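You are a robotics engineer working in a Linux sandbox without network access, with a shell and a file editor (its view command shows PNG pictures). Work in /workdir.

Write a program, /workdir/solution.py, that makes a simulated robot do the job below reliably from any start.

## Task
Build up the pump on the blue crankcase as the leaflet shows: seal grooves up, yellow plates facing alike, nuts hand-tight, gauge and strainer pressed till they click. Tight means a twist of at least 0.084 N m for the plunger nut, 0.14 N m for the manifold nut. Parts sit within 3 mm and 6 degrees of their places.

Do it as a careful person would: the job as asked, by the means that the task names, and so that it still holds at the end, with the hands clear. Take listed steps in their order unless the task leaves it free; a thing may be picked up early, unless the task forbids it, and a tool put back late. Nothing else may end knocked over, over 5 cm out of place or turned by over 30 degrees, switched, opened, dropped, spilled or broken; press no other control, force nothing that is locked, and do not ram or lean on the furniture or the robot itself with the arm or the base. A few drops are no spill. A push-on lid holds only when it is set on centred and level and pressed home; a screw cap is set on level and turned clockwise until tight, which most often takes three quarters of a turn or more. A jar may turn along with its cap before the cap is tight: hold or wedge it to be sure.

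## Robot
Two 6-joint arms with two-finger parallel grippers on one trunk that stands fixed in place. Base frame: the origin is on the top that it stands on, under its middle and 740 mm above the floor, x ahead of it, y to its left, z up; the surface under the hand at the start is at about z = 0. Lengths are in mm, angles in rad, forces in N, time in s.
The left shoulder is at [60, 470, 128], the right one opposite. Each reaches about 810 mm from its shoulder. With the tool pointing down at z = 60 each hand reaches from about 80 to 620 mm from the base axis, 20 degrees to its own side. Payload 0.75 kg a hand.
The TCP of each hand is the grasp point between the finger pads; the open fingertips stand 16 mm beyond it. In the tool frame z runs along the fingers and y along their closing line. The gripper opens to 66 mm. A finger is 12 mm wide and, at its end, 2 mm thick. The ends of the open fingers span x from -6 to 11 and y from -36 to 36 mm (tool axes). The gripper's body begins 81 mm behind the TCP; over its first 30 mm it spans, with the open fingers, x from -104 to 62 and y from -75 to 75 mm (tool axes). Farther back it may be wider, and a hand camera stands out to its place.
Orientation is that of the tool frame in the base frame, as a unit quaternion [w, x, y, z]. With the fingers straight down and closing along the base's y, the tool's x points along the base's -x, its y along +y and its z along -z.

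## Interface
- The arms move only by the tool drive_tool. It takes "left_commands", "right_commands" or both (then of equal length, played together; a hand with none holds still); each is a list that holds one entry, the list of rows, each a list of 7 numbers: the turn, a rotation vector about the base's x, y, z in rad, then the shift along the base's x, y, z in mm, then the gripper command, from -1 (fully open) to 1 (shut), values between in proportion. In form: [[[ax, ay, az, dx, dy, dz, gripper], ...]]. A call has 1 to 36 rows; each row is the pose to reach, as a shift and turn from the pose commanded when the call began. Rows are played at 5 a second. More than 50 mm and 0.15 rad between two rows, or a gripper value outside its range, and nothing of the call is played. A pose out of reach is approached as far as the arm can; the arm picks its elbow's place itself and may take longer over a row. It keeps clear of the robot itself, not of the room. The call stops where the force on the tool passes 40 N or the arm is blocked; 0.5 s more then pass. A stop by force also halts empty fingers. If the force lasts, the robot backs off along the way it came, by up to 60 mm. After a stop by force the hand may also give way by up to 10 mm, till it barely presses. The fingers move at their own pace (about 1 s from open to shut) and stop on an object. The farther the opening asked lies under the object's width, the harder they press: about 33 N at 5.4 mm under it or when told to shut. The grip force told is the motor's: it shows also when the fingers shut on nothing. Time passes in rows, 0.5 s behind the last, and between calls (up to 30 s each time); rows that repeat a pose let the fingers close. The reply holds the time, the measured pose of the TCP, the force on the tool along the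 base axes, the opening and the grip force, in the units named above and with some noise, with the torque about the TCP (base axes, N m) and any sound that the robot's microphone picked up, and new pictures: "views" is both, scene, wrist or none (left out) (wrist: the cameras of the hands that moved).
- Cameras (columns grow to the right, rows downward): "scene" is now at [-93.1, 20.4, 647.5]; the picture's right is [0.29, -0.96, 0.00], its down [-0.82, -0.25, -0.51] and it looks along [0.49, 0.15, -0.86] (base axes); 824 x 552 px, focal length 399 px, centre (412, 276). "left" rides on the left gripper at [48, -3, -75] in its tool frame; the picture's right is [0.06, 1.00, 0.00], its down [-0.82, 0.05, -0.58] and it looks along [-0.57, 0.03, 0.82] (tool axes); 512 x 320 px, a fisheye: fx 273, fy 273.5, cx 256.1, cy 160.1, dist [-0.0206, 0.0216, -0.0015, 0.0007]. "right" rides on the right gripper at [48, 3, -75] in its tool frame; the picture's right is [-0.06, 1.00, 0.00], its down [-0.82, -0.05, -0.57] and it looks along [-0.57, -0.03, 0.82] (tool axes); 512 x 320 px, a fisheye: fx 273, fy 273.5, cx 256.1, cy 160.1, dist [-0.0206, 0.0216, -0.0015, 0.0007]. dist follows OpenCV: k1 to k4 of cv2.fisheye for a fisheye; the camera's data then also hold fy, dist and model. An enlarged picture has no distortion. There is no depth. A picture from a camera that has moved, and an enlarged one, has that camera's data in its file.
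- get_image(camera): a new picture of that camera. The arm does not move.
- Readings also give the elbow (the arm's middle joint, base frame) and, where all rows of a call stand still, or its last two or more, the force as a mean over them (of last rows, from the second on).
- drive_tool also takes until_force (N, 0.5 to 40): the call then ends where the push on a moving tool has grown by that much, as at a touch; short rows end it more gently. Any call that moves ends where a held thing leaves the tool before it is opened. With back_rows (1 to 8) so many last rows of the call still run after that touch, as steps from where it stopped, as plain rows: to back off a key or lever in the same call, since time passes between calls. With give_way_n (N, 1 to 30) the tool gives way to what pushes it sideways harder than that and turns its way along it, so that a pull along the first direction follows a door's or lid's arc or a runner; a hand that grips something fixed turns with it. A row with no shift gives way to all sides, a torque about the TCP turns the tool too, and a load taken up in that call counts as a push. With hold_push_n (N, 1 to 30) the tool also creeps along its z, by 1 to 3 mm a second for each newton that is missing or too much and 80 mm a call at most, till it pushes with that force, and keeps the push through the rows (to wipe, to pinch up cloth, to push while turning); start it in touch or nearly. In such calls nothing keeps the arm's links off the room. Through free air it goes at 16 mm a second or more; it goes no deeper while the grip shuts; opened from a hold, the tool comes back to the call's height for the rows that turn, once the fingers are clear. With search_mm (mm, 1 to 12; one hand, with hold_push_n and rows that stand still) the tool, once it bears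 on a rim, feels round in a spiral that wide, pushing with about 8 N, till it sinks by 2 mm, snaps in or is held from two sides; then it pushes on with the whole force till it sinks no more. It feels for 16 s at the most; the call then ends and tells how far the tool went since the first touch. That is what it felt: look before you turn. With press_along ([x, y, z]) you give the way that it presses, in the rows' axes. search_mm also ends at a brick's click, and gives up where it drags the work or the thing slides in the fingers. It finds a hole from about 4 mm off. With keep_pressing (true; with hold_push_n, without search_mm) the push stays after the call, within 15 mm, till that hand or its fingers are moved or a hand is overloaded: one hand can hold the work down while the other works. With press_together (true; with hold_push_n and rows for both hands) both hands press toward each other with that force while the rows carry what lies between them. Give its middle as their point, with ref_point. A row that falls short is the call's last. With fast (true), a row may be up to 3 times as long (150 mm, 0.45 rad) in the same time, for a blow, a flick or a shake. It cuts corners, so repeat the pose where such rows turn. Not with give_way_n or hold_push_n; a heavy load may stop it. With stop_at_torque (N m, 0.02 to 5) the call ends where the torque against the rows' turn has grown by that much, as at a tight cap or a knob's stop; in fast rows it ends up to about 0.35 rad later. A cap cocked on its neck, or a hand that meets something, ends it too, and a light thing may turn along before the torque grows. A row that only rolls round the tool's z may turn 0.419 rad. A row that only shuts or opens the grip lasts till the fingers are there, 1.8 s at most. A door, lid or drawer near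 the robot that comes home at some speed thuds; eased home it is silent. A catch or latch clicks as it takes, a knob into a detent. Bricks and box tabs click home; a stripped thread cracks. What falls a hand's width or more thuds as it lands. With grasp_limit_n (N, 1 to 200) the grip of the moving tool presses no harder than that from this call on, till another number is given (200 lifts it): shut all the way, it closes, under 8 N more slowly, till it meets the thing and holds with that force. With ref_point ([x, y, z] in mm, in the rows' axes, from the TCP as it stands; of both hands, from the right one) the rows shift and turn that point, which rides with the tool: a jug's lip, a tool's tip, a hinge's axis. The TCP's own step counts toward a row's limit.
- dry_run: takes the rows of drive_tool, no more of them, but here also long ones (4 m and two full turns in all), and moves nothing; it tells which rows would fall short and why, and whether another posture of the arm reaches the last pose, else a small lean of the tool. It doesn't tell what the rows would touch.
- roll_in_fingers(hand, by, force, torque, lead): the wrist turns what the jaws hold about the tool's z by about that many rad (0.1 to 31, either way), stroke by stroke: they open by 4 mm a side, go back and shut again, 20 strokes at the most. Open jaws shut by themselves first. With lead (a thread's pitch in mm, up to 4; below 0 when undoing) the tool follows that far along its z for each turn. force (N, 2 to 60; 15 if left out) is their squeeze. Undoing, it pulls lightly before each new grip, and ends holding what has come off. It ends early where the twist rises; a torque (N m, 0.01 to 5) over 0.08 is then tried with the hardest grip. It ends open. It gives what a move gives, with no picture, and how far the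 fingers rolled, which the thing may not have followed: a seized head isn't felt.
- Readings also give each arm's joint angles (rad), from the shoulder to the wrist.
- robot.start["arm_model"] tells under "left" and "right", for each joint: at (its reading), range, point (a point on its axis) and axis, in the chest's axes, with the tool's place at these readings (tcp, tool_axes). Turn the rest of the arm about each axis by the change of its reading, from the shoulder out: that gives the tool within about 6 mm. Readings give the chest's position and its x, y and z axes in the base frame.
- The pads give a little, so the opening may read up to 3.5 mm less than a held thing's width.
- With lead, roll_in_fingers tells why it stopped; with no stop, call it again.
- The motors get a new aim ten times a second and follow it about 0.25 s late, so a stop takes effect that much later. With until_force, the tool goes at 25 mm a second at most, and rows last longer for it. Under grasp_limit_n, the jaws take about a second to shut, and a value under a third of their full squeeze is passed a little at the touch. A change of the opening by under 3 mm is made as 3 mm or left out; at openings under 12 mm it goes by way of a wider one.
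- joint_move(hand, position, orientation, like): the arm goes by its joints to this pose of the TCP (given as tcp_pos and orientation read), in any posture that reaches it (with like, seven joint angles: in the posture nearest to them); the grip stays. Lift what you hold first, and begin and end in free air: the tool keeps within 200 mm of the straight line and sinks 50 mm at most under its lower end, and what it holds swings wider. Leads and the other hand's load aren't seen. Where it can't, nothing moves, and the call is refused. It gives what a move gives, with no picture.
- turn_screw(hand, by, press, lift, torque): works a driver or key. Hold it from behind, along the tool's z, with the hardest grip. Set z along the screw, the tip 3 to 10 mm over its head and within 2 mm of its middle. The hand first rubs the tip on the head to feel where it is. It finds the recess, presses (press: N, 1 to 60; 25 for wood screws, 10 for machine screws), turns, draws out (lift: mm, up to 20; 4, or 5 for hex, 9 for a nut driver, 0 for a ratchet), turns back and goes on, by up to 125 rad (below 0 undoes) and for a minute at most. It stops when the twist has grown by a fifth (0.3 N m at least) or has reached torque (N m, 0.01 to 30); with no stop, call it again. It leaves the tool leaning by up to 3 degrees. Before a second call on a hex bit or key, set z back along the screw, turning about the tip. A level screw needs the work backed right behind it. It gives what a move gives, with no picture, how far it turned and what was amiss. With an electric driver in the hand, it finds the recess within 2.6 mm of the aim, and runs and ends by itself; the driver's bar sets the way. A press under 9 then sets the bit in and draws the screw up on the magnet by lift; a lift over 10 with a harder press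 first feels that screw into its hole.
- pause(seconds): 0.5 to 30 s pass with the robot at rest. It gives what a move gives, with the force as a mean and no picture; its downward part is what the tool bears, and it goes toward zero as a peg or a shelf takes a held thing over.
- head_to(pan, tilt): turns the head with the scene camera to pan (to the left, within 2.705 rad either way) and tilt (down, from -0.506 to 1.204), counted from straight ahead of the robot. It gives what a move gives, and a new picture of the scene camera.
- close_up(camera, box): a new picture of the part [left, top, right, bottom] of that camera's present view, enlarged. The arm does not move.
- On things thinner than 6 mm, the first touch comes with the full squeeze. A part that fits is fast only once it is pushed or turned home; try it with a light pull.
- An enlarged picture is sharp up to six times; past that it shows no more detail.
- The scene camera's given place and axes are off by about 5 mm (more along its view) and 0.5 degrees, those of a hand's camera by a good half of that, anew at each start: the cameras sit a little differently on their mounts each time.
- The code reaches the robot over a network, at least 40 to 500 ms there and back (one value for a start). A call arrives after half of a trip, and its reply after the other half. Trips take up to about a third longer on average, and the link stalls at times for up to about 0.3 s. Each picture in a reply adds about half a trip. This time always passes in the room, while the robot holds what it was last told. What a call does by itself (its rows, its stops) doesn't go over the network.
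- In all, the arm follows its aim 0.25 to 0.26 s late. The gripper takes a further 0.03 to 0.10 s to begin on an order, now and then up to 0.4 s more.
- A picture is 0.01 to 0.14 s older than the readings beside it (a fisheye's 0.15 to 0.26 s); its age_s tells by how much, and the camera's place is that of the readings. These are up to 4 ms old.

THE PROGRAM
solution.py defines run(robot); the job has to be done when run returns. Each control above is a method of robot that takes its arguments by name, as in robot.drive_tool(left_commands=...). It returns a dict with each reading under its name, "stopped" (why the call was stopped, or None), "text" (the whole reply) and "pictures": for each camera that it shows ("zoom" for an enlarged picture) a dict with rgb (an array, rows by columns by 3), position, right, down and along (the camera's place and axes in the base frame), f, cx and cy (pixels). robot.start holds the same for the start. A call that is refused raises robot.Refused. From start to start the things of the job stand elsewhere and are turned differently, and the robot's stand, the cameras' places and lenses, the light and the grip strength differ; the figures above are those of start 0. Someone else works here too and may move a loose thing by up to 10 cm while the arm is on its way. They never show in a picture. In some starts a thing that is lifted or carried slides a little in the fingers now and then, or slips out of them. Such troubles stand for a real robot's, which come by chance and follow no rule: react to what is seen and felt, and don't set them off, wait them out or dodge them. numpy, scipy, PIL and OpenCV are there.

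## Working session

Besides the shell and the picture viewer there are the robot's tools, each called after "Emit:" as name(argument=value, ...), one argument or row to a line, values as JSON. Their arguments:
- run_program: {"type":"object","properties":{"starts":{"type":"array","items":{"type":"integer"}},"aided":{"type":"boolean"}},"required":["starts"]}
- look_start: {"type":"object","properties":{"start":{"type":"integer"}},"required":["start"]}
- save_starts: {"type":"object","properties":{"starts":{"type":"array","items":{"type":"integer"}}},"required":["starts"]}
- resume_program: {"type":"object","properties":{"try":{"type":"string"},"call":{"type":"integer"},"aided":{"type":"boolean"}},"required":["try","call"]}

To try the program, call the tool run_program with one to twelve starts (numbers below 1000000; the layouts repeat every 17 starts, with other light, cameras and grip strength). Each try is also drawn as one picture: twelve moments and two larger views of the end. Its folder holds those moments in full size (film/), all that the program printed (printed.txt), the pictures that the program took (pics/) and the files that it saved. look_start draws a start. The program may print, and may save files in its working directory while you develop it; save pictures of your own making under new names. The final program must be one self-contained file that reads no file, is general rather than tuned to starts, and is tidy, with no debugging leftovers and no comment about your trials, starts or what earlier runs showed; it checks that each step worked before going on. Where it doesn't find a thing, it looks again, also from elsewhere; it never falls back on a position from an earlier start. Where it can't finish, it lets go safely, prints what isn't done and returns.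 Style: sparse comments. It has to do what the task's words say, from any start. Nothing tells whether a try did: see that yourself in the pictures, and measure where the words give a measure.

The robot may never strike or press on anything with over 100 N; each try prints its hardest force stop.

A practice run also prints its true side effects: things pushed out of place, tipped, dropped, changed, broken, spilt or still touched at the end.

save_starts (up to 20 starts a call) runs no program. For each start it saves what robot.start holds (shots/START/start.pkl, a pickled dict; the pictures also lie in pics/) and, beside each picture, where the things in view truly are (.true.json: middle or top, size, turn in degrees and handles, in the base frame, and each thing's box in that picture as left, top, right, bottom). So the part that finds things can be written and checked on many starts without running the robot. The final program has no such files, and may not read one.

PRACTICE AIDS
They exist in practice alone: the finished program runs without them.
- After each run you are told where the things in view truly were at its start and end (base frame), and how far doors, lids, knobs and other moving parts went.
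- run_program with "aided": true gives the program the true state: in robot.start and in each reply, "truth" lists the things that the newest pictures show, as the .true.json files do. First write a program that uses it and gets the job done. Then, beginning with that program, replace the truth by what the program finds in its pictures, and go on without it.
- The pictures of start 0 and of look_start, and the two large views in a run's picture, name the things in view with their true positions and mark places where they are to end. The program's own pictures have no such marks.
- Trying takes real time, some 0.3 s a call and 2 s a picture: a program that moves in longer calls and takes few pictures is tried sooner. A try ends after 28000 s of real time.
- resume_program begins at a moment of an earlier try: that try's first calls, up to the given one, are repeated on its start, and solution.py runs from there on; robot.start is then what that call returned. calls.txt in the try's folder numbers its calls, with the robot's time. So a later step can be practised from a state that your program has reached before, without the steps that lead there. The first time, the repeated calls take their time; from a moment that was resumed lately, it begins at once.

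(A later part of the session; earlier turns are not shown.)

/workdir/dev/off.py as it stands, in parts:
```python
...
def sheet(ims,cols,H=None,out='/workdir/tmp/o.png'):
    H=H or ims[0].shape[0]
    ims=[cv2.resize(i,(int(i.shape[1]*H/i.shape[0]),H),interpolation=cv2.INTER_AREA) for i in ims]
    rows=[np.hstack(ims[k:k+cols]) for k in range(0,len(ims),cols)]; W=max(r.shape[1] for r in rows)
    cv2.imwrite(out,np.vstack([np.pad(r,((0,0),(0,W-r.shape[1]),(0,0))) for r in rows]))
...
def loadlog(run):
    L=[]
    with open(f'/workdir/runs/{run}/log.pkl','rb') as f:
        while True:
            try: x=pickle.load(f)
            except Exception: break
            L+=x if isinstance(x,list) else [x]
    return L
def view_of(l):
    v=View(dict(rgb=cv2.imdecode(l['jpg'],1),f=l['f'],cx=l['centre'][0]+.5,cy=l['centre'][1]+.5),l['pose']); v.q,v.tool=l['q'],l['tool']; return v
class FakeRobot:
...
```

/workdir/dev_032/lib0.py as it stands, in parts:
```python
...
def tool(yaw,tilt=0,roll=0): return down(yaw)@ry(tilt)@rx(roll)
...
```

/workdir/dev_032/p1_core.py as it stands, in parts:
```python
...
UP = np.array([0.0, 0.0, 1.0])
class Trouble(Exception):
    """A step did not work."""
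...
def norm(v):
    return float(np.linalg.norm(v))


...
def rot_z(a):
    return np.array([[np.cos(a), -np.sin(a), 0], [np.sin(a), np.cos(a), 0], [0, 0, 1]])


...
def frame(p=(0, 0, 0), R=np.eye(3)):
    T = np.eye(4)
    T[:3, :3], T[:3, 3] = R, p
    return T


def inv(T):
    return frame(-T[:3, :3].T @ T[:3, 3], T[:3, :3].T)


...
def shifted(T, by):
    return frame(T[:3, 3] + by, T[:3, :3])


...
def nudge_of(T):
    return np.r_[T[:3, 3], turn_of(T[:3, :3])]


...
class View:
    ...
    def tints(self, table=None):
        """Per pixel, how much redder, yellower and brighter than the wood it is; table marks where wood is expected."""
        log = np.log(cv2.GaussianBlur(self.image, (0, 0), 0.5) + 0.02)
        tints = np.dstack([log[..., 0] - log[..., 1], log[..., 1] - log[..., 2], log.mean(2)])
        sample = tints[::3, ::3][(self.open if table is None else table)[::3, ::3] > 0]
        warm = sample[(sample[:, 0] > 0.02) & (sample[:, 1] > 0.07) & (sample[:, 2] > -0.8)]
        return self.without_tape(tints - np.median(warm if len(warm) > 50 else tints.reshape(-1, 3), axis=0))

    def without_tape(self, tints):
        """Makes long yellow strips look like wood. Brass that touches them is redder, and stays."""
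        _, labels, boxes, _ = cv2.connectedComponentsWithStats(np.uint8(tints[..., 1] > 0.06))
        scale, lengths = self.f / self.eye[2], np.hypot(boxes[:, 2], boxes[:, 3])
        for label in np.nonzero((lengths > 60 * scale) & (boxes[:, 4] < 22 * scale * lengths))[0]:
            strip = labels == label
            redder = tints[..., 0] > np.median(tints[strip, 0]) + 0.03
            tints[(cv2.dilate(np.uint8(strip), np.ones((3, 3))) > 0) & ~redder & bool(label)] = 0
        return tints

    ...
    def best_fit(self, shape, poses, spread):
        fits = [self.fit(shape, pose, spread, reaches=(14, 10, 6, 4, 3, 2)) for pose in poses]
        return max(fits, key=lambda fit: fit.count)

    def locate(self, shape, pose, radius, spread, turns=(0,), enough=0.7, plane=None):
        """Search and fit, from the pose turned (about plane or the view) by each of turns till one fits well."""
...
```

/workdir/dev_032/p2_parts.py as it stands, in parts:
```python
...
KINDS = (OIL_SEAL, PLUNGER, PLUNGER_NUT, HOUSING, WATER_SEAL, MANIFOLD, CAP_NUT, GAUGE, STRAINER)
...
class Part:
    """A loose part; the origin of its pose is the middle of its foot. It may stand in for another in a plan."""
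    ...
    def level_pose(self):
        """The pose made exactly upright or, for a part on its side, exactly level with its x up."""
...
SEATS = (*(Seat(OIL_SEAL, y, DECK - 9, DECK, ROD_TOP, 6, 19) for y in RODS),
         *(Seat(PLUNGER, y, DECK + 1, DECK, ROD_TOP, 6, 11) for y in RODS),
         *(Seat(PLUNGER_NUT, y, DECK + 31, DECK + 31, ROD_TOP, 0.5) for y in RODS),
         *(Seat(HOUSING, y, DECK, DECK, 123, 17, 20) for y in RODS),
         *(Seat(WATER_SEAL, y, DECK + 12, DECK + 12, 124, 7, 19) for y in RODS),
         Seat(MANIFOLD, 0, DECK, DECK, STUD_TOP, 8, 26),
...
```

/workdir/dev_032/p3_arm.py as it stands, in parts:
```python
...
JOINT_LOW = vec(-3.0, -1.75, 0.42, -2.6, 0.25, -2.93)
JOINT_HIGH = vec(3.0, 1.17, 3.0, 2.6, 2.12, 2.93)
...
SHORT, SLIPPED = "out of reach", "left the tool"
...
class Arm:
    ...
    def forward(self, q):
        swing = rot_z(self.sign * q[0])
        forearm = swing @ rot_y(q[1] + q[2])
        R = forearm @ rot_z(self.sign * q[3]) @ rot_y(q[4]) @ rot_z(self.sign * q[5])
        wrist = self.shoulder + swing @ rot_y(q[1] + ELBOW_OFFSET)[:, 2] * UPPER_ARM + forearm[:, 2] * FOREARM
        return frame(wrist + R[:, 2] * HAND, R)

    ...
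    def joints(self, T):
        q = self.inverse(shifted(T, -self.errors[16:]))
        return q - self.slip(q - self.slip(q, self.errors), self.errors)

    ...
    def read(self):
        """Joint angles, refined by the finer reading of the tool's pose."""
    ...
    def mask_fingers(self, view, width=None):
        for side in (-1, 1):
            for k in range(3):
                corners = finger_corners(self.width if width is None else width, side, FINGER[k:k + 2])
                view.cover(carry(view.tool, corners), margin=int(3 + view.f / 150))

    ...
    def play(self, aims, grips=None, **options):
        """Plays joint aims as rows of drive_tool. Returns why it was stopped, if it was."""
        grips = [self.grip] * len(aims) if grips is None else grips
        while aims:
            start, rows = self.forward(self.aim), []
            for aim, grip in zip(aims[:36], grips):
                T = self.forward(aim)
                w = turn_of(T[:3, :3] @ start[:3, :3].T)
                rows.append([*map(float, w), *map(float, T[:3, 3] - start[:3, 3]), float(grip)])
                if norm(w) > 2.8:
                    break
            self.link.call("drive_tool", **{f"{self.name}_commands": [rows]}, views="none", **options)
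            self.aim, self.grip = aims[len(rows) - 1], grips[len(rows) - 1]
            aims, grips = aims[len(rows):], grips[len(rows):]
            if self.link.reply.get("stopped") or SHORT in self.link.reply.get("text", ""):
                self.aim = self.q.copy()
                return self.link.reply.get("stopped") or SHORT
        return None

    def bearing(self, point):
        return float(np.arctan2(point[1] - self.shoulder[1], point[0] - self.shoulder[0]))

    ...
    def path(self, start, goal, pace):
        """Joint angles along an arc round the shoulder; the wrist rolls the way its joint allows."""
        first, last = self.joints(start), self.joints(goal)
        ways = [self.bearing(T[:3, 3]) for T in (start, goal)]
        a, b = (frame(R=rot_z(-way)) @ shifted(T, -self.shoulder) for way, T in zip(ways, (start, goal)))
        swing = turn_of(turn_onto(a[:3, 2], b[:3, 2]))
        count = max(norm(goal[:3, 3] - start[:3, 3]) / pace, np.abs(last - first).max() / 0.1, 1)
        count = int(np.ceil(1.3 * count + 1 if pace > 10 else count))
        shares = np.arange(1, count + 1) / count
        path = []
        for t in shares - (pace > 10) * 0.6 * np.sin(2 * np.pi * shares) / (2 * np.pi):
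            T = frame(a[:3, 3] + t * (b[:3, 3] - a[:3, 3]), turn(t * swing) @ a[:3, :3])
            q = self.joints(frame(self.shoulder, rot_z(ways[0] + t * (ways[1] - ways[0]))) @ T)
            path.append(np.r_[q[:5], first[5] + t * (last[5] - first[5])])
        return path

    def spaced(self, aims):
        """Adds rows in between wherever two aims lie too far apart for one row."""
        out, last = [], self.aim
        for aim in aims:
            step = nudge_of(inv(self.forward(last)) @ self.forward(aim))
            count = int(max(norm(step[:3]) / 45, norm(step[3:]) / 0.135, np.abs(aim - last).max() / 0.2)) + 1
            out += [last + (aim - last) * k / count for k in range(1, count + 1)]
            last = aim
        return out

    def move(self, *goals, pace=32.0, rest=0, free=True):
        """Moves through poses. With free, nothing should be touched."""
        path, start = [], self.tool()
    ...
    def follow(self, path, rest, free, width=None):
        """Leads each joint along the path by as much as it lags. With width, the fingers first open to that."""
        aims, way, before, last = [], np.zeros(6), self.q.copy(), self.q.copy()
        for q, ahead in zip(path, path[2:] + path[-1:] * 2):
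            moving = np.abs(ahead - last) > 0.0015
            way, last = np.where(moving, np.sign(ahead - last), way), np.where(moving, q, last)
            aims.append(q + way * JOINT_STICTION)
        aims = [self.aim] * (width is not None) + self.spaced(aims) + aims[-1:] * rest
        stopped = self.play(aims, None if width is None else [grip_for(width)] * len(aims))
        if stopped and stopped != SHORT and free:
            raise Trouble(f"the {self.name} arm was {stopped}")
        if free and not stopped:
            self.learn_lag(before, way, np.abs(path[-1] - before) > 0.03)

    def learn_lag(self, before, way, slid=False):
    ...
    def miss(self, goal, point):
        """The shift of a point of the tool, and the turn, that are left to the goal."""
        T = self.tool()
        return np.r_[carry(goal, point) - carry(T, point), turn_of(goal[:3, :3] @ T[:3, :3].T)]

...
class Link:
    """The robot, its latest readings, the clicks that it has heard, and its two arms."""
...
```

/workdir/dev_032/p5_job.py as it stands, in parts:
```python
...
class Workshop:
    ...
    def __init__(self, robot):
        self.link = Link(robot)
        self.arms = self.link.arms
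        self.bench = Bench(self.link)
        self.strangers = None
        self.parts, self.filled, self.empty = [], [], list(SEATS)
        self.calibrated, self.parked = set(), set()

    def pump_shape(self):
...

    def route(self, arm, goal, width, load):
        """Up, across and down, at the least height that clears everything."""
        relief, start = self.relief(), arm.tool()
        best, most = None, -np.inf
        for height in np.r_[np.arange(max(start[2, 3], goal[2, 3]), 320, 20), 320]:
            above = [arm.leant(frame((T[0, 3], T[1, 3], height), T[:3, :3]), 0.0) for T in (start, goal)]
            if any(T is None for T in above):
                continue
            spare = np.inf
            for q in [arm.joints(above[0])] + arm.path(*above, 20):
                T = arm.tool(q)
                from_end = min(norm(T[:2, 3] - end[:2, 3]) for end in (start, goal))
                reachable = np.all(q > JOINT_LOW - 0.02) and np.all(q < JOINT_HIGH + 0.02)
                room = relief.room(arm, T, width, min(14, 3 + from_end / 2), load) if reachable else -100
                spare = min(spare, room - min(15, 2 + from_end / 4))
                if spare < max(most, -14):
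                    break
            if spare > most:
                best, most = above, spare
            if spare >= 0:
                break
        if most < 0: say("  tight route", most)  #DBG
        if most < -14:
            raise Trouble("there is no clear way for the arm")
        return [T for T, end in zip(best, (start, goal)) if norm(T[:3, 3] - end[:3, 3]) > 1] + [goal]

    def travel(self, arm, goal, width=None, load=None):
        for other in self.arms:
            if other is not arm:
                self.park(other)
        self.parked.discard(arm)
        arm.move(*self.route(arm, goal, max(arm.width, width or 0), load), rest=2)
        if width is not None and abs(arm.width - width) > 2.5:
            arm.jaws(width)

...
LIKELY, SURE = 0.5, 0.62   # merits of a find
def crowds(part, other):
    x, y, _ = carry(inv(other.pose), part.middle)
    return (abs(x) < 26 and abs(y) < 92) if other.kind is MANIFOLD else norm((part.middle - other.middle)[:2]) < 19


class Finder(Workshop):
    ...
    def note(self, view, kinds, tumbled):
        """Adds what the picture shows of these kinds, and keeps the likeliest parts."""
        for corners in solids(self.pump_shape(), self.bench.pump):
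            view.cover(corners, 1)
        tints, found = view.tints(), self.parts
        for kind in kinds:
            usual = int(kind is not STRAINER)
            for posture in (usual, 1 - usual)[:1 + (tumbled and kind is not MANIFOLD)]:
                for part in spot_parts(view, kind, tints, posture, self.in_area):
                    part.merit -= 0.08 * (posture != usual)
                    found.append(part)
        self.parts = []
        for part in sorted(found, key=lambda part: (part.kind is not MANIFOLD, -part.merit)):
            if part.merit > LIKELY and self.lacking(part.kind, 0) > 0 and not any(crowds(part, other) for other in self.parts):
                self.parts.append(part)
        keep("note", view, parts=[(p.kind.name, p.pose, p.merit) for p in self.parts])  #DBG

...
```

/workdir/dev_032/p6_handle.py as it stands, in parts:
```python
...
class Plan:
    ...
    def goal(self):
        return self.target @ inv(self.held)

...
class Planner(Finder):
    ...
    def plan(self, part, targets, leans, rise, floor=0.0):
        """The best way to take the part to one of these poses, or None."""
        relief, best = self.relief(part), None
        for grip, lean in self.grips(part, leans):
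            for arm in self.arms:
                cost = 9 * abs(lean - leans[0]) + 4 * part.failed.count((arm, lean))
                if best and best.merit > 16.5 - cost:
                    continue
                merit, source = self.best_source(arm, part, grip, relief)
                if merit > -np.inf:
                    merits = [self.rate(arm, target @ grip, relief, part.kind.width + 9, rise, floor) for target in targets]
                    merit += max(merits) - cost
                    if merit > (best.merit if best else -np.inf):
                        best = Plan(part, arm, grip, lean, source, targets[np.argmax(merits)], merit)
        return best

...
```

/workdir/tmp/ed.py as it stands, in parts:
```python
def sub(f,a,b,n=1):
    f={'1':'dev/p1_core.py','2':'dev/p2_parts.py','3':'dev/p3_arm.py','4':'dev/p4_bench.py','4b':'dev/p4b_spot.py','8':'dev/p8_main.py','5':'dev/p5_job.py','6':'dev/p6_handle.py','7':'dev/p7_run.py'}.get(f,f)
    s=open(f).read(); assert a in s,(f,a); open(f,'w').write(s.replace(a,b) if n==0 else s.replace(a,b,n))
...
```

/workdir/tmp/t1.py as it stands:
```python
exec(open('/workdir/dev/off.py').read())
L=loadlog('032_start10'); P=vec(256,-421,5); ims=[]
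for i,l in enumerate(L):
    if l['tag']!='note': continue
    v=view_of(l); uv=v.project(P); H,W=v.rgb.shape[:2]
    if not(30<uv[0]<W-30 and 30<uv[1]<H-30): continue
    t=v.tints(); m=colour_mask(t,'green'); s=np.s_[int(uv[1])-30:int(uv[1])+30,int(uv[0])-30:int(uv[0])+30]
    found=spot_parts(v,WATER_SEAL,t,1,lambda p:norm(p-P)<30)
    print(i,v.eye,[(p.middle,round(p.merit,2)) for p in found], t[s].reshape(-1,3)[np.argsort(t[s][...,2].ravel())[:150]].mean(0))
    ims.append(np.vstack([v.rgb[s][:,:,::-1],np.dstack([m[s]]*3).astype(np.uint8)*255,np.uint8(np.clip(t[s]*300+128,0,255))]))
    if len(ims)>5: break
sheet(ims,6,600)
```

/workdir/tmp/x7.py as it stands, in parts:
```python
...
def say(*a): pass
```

```bash
cd /workdir && cat tmp/ed.py && cat > tmp/e1.py <<'E'
exec(open('/workdir/tmp/ed.py').read())
# ---- arm
sub('3','''        grips = [self.grip] * len(aims) if grips is None else grips
        while aims:''','''        grips, ended = [self.grip] * len(aims) if grips is None else grips, None
        while aims:''')
sub('3','''            if self.link.reply.get("stopped") or SHORT in self.link.reply.get("text", ""):
                self.aim = self.q.copy()
                return self.link.reply.get("stopped") or SHORT
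        return None
''','''            if self.link.reply.get("stopped"):
                self.aim = self.q.copy()
                return self.link.reply["stopped"]
            if SHORT in self.link.reply.get("text", ""):
                self.aim, ended = self.q.copy(), SHORT
                bridge = self.spaced(aims[:1])[:-1]
                aims, grips = bridge + aims, [self.grip] * len(bridge) + grips
        return ended
''')
sub('3','''            q = self.joints(frame(self.shoulder, rot_z(ways[0] + t * (ways[1] - ways[0]))) @ T)
            path''','''            T = frame(self.shoulder, rot_z(ways[0] + t * (ways[1] - ways[0]))) @ T
            leant = self.leant(T, 0.0) if self.joints(T)[2] < JOINT_LOW[2] else None
            q = self.joints(T if leant is None else leant)
            path''')
sub('3','''        out, last = [], self.aim
        for aim in aims:
            step = nudge_of(inv(self.forward(last)) @ self.forward(aim))
            count = int(max(norm(step[:3]) / 45, norm(step[3:]) / 0.135, np.abs(aim - last).max() / 0.2)) + 1
            out += [last + (aim - last) * k / count for k in range(1, count + 1)]
            last = aim
        return out
''','''        out, last = [], self.aim
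        for aim in aims:
            for count in itertools.count(int(np.abs(aim - last).max() / 0.2) + 1):
                rows = np.linspace(last, aim, count + 1)
                steps = [nudge_of(inv(self.forward(a)) @ self.forward(b)) for a, b in zip(rows, rows[1:])]
                if all(norm(step[:3]) < 46 and norm(step[3:]) < 0.138 for step in steps):
                    break
            out, last = out + list(rows[1:]), aim
        return out
''')
sub('3','''        if stopped and stopped != SHORT and free:
            raise Trouble(f"the {self.name} arm was {stopped}")
''','''        if stopped and stopped != SHORT and free:
            raise Trouble(f"the {self.name} arm was {stopped}")
        if stopped and free and norm(self.miss(self.tool(path[-1]), 0 * UP)[:3]) > 20:
            raise Trouble(f"the {self.name} arm falls short")
''')
# ---- tape
sub('1','''        _, labels, boxes, _ = cv2.connectedComponentsWithStats(np.uint8(tints[..., 1] > 0.06))
''','''        green = tints[..., 0] < -0.2
        _, labels, boxes, _ = cv2.connectedComponentsWithStats(np.uint8((tints[..., 1] > 0.06) & ~green))
''')
sub('1','''> 0) & ~redder & bool(label)] = 0''','''> 0) & ~redder & ~green & bool(label)] = 0''')
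sub('1','''Brass that touches them is redder, and stays."""''','''What touches them and is redder or greener stays."""''')
# ---- route
s=open('/workdir/dev/p5_job.py').read()
a=s.index('    def route('); b=s.index('    def travel(')
s=s[:a]+'''    def spare(self, arm, relief, poses, width, load, least):
        """The clearance to spare on the way through these poses, or any value under least. Its ends need less."""
        spare = np.inf
        for q in [arm.joints(poses[0])] + [q for leg in zip(poses, poses[1:]) for q in arm.path(*leg, 20)]:
            T = arm.tool(q)
            from_end = min(norm(T[:2, 3] - end[:2, 3]) for end in (poses[0], poses[-1]))
            reachable = np.all(q > JOINT_LOW - 0.02) and np.all(q < JOINT_HIGH + 0.02)
            room = relief.room(arm, T, width, min(14, 3 + from_end / 2), load) if reachable else -100
            spare = min(spare, room - min(15, 2 + from_end / 4))
            if spare < least:
                break
        return spare

    def route(self, arm, goal, width, load):
        """Up, across and down, at the least height that clears everything; if need be, with the arm drawn in."""
        relief, start = self.relief(), arm.tool()
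        best, most = None, -13
        for draw, height in itertools.product((0, 70, 150), np.r_[np.arange(max(start[2, 3], goal[2, 3]), 320, 20), 320]):
            ends = [frame((T[0, 3], T[1, 3], height), T[:3, :3]) for T in (start, goal)]
            drawn = [shifted(T, -draw * rot_z(arm.bearing(T[:3, 3]))[:, 0]) for T in ends if draw]
            poses = [arm.leant(T, 0.0) for T in (ends[0], *drawn, ends[1])]
            spare = -np.inf if any(T is None for T in poses) else self.spare(arm, relief, poses, width, load, most)
            if spare > most:
                best, most = poses, spare
            if spare >= 0:
                break
        if most < 0 or draw: say("  tight route", most, draw)  #DBG
        if best is None:
            raise Trouble("there is no clear way for the arm")
        return [T for T in best if min(norm(T[:3, 3] - end[:3, 3]) for end in (start, goal)) > 1] + [goal]

'''+s[b:]
open('/workdir/dev/p5_job.py','w').write(s)
sub('5','''        self.parts, self.filled, self.empty = [], [], list(SEATS)
''','''        self.parts, self.filled, self.empty = [], [], list(SEATS)
        self.missed = []   # parts that a close look did not bear out
''')
sub('5','''                    part.merit -= 0.08 * (posture != usual)
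''','''                    misses = sum(other.kind is kind and crowds(part, other) for other in self.missed)
                    part.merit -= 0.08 * (posture != usual) + 0.08 * misses
''')
sub('6','''                cost = 9 * abs(lean - leans[0]) + 4 * part.failed.count((arm, lean))
''','''                cost = 9 * abs(lean - leans[0]) + 20 * max(0, SURE + 0.1 - part.merit)
                cost += sum(2 + 3 * (other == lean) for by, other in part.failed if by is arm)
''')
E
python tmp/e1.py && python tmp/t1.py | head -3
```

```text
def sub(f,a,b,n=1):
    f={'1':'dev/p1_core.py','2':'dev/p2_parts.py','3':'dev/p3_arm.py','4':'dev/p4_bench.py','4b':'dev/p4b_spot.py','8':'dev/p8_main.py','5':'dev/p5_job.py','6':'dev/p6_handle.py','7':'dev/p7_run.py'}.get(f,f)
    s=open(f).read(); assert a in s,(f,a); open(f,'w').write(s.replace(a,b) if n==0 else s.replace(a,b,n))
def between(f,a,b,new):
    f={'1':'dev/p1_core.py','2':'dev/p2_parts.py','3':'dev/p3_arm.py','4':'dev/p4_bench.py','4b':'dev/p4b_spot.py','8':'dev/p8_main.py','5':'dev/p5_job.py','6':'dev/p6_handle.py','7':'dev/p7_run.py'}.get(f,f)
    s=open(f).read(); i=s.index(a); j=s.index(b,i) if b else len(s); open(f,'w').write(s[:i]+new+s[j:])
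3 [-89.     8.7  659.04] [(array([ 254.28, -421.36,    4.71]), np.float64(0.84))] [-1.17  0.85 -1.33]
122 [-89.     8.7  659.04] [(array([ 254.29, -421.37,    4.7 ]), np.float64(0.86))] [-1.21  0.85 -1.32]
144 [ 113.27 -405.01  286.77] [(array([ 253.94, -421.78,    4.58]), np.float64(0.94))] [-0.49  0.55 -0.78]
```

```bash
cd /workdir && cat > tmp/t5.py <<'E'
exec(open('/workdir/dev/off.py').read())
import re
def find_again(view, part, radius):
    kind, pose = part.kind, part.level_pose()
    up = np.abs(pose[2, :3]); spread=np.r_[3 - up, 0.003 + 0.2 * up]
    turns = {0: (0,), 2: (0, 0.04, -0.04), 6: (0, 0.26, -0.26, 0.52)}[kind.flats] if part.posture else (0, 0.1, -0.1, 0.2, -0.2)
    fit = view.locate(kind.shape, pose, radius, spread, turns, 0.8, UP)
    if fit.share > 0.8: return fit,fit
    offsets = [(x, y, 0) for x in (-3, 0, 3) for y in (-3, 0, 3)]
    starts = [frame(T[:3, 3] + by, rot_z(angle) @ T[:3, :3]) for T in (pose, fit.pose) for by in offsets for angle in turns[:3]]
    return fit,max(fit, view.best_fit(kind.shape, starts, spread), key=lambda fit: fit.count)
K={k.name:k for k in KINDS}; res={}; ims=[]
for s in (0,4,7,8,9,10,11,12,13,14,15,16):
    L=loadlog(f'032_start{s}'); txt=open(f'runs/032_start{s}/say.txt').read()
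    for m in re.finditer(r'#(\d+) see\n.*moved \[(.*?)\]',txt):
        i=int(m[1]); l=L[i]; mv=np.array(m[2].split(),float)
        if l['share']<.1 or l['share']>.8 or (s in(0,7) and 'pump' in l['kind']): continue
        v=view_of(l); Link(FakeRobot(s)).arms[l['arm']=='right'].mask_fingers(v,l['width'])
        t=time.time(); a,b=find_again(v,Part(K[l['kind']],shifted(l['fit'],-mv)),6 if L[i-1]['tag']=='see' else 22)
        d=b.pose[:3,3]-a.pose[:3,3]; res.setdefault(l['kind'],[]).append((a.share,b.share,norm(d[:2]),abs(d[2]),time.time()-t))
        if norm(d[:2])>1.2: print(s,i,l['kind'],'%.2f %.2f'%(a.share,b.share),d); ims.append(draw(v,[(K[l['kind']].shape,a.pose,(0,0,255)),(K[l['kind']].shape,b.pose,(0,255,0))],1,'%d %d'%(s,i)))
for k,r in res.items(): r=np.array(r); print(k,len(r),r.mean(0),r.min(0)[:2])
sheet(ims[:15],5,240)
E
python tmp/t5.py
```

```text
0 102 seal housing 0.59 0.85 [-1.35  0.1   1.89]
0 104 seal housing 0.48 0.87 [-1.63  0.08  2.56]
0 105 seal housing 0.54 0.86 [-1.3   0.02  1.66]
7 103 water seal 0.38 0.82 [-1.24 -0.3   1.35]
13 74 plunger nut 0.32 0.65 [ 2.23  4.06 -1.05]
13 78 plunger nut 0.34 0.71 [2.08 3.27 0.35]
15 126 manifold nut 0.29 0.69 [ 1.72  0.43 -1.68]
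16 145 strainer 0.68 0.68 [ 1.6   0.12 -2.96]
oil seal 21 [0.71 0.72 0.04 0.11 0.47] [0.58 0.58]
ceramic plunger 37 [0.72 0.73 0.02 0.05 0.44] [0.45 0.45]
plunger nut 73 [0.67 0.7  0.3  0.51 1.58] [0.32 0.59]
seal housing 14 [0.67 0.77 0.45 0.74 0.56] [0.48 0.67]
manifold nut 42 [0.63 0.65 0.15 0.34 1.52] [0.29 0.47]
strainer 17 [0.63 0.64 0.18 0.34 1.47] [0.52 0.54]
water seal 12 [0.67 0.76 0.29 0.46 0.4 ] [0.35 0.51]
gauge 4 [0.75 0.75 0.   0.   0.44] [0.73 0.73]
```

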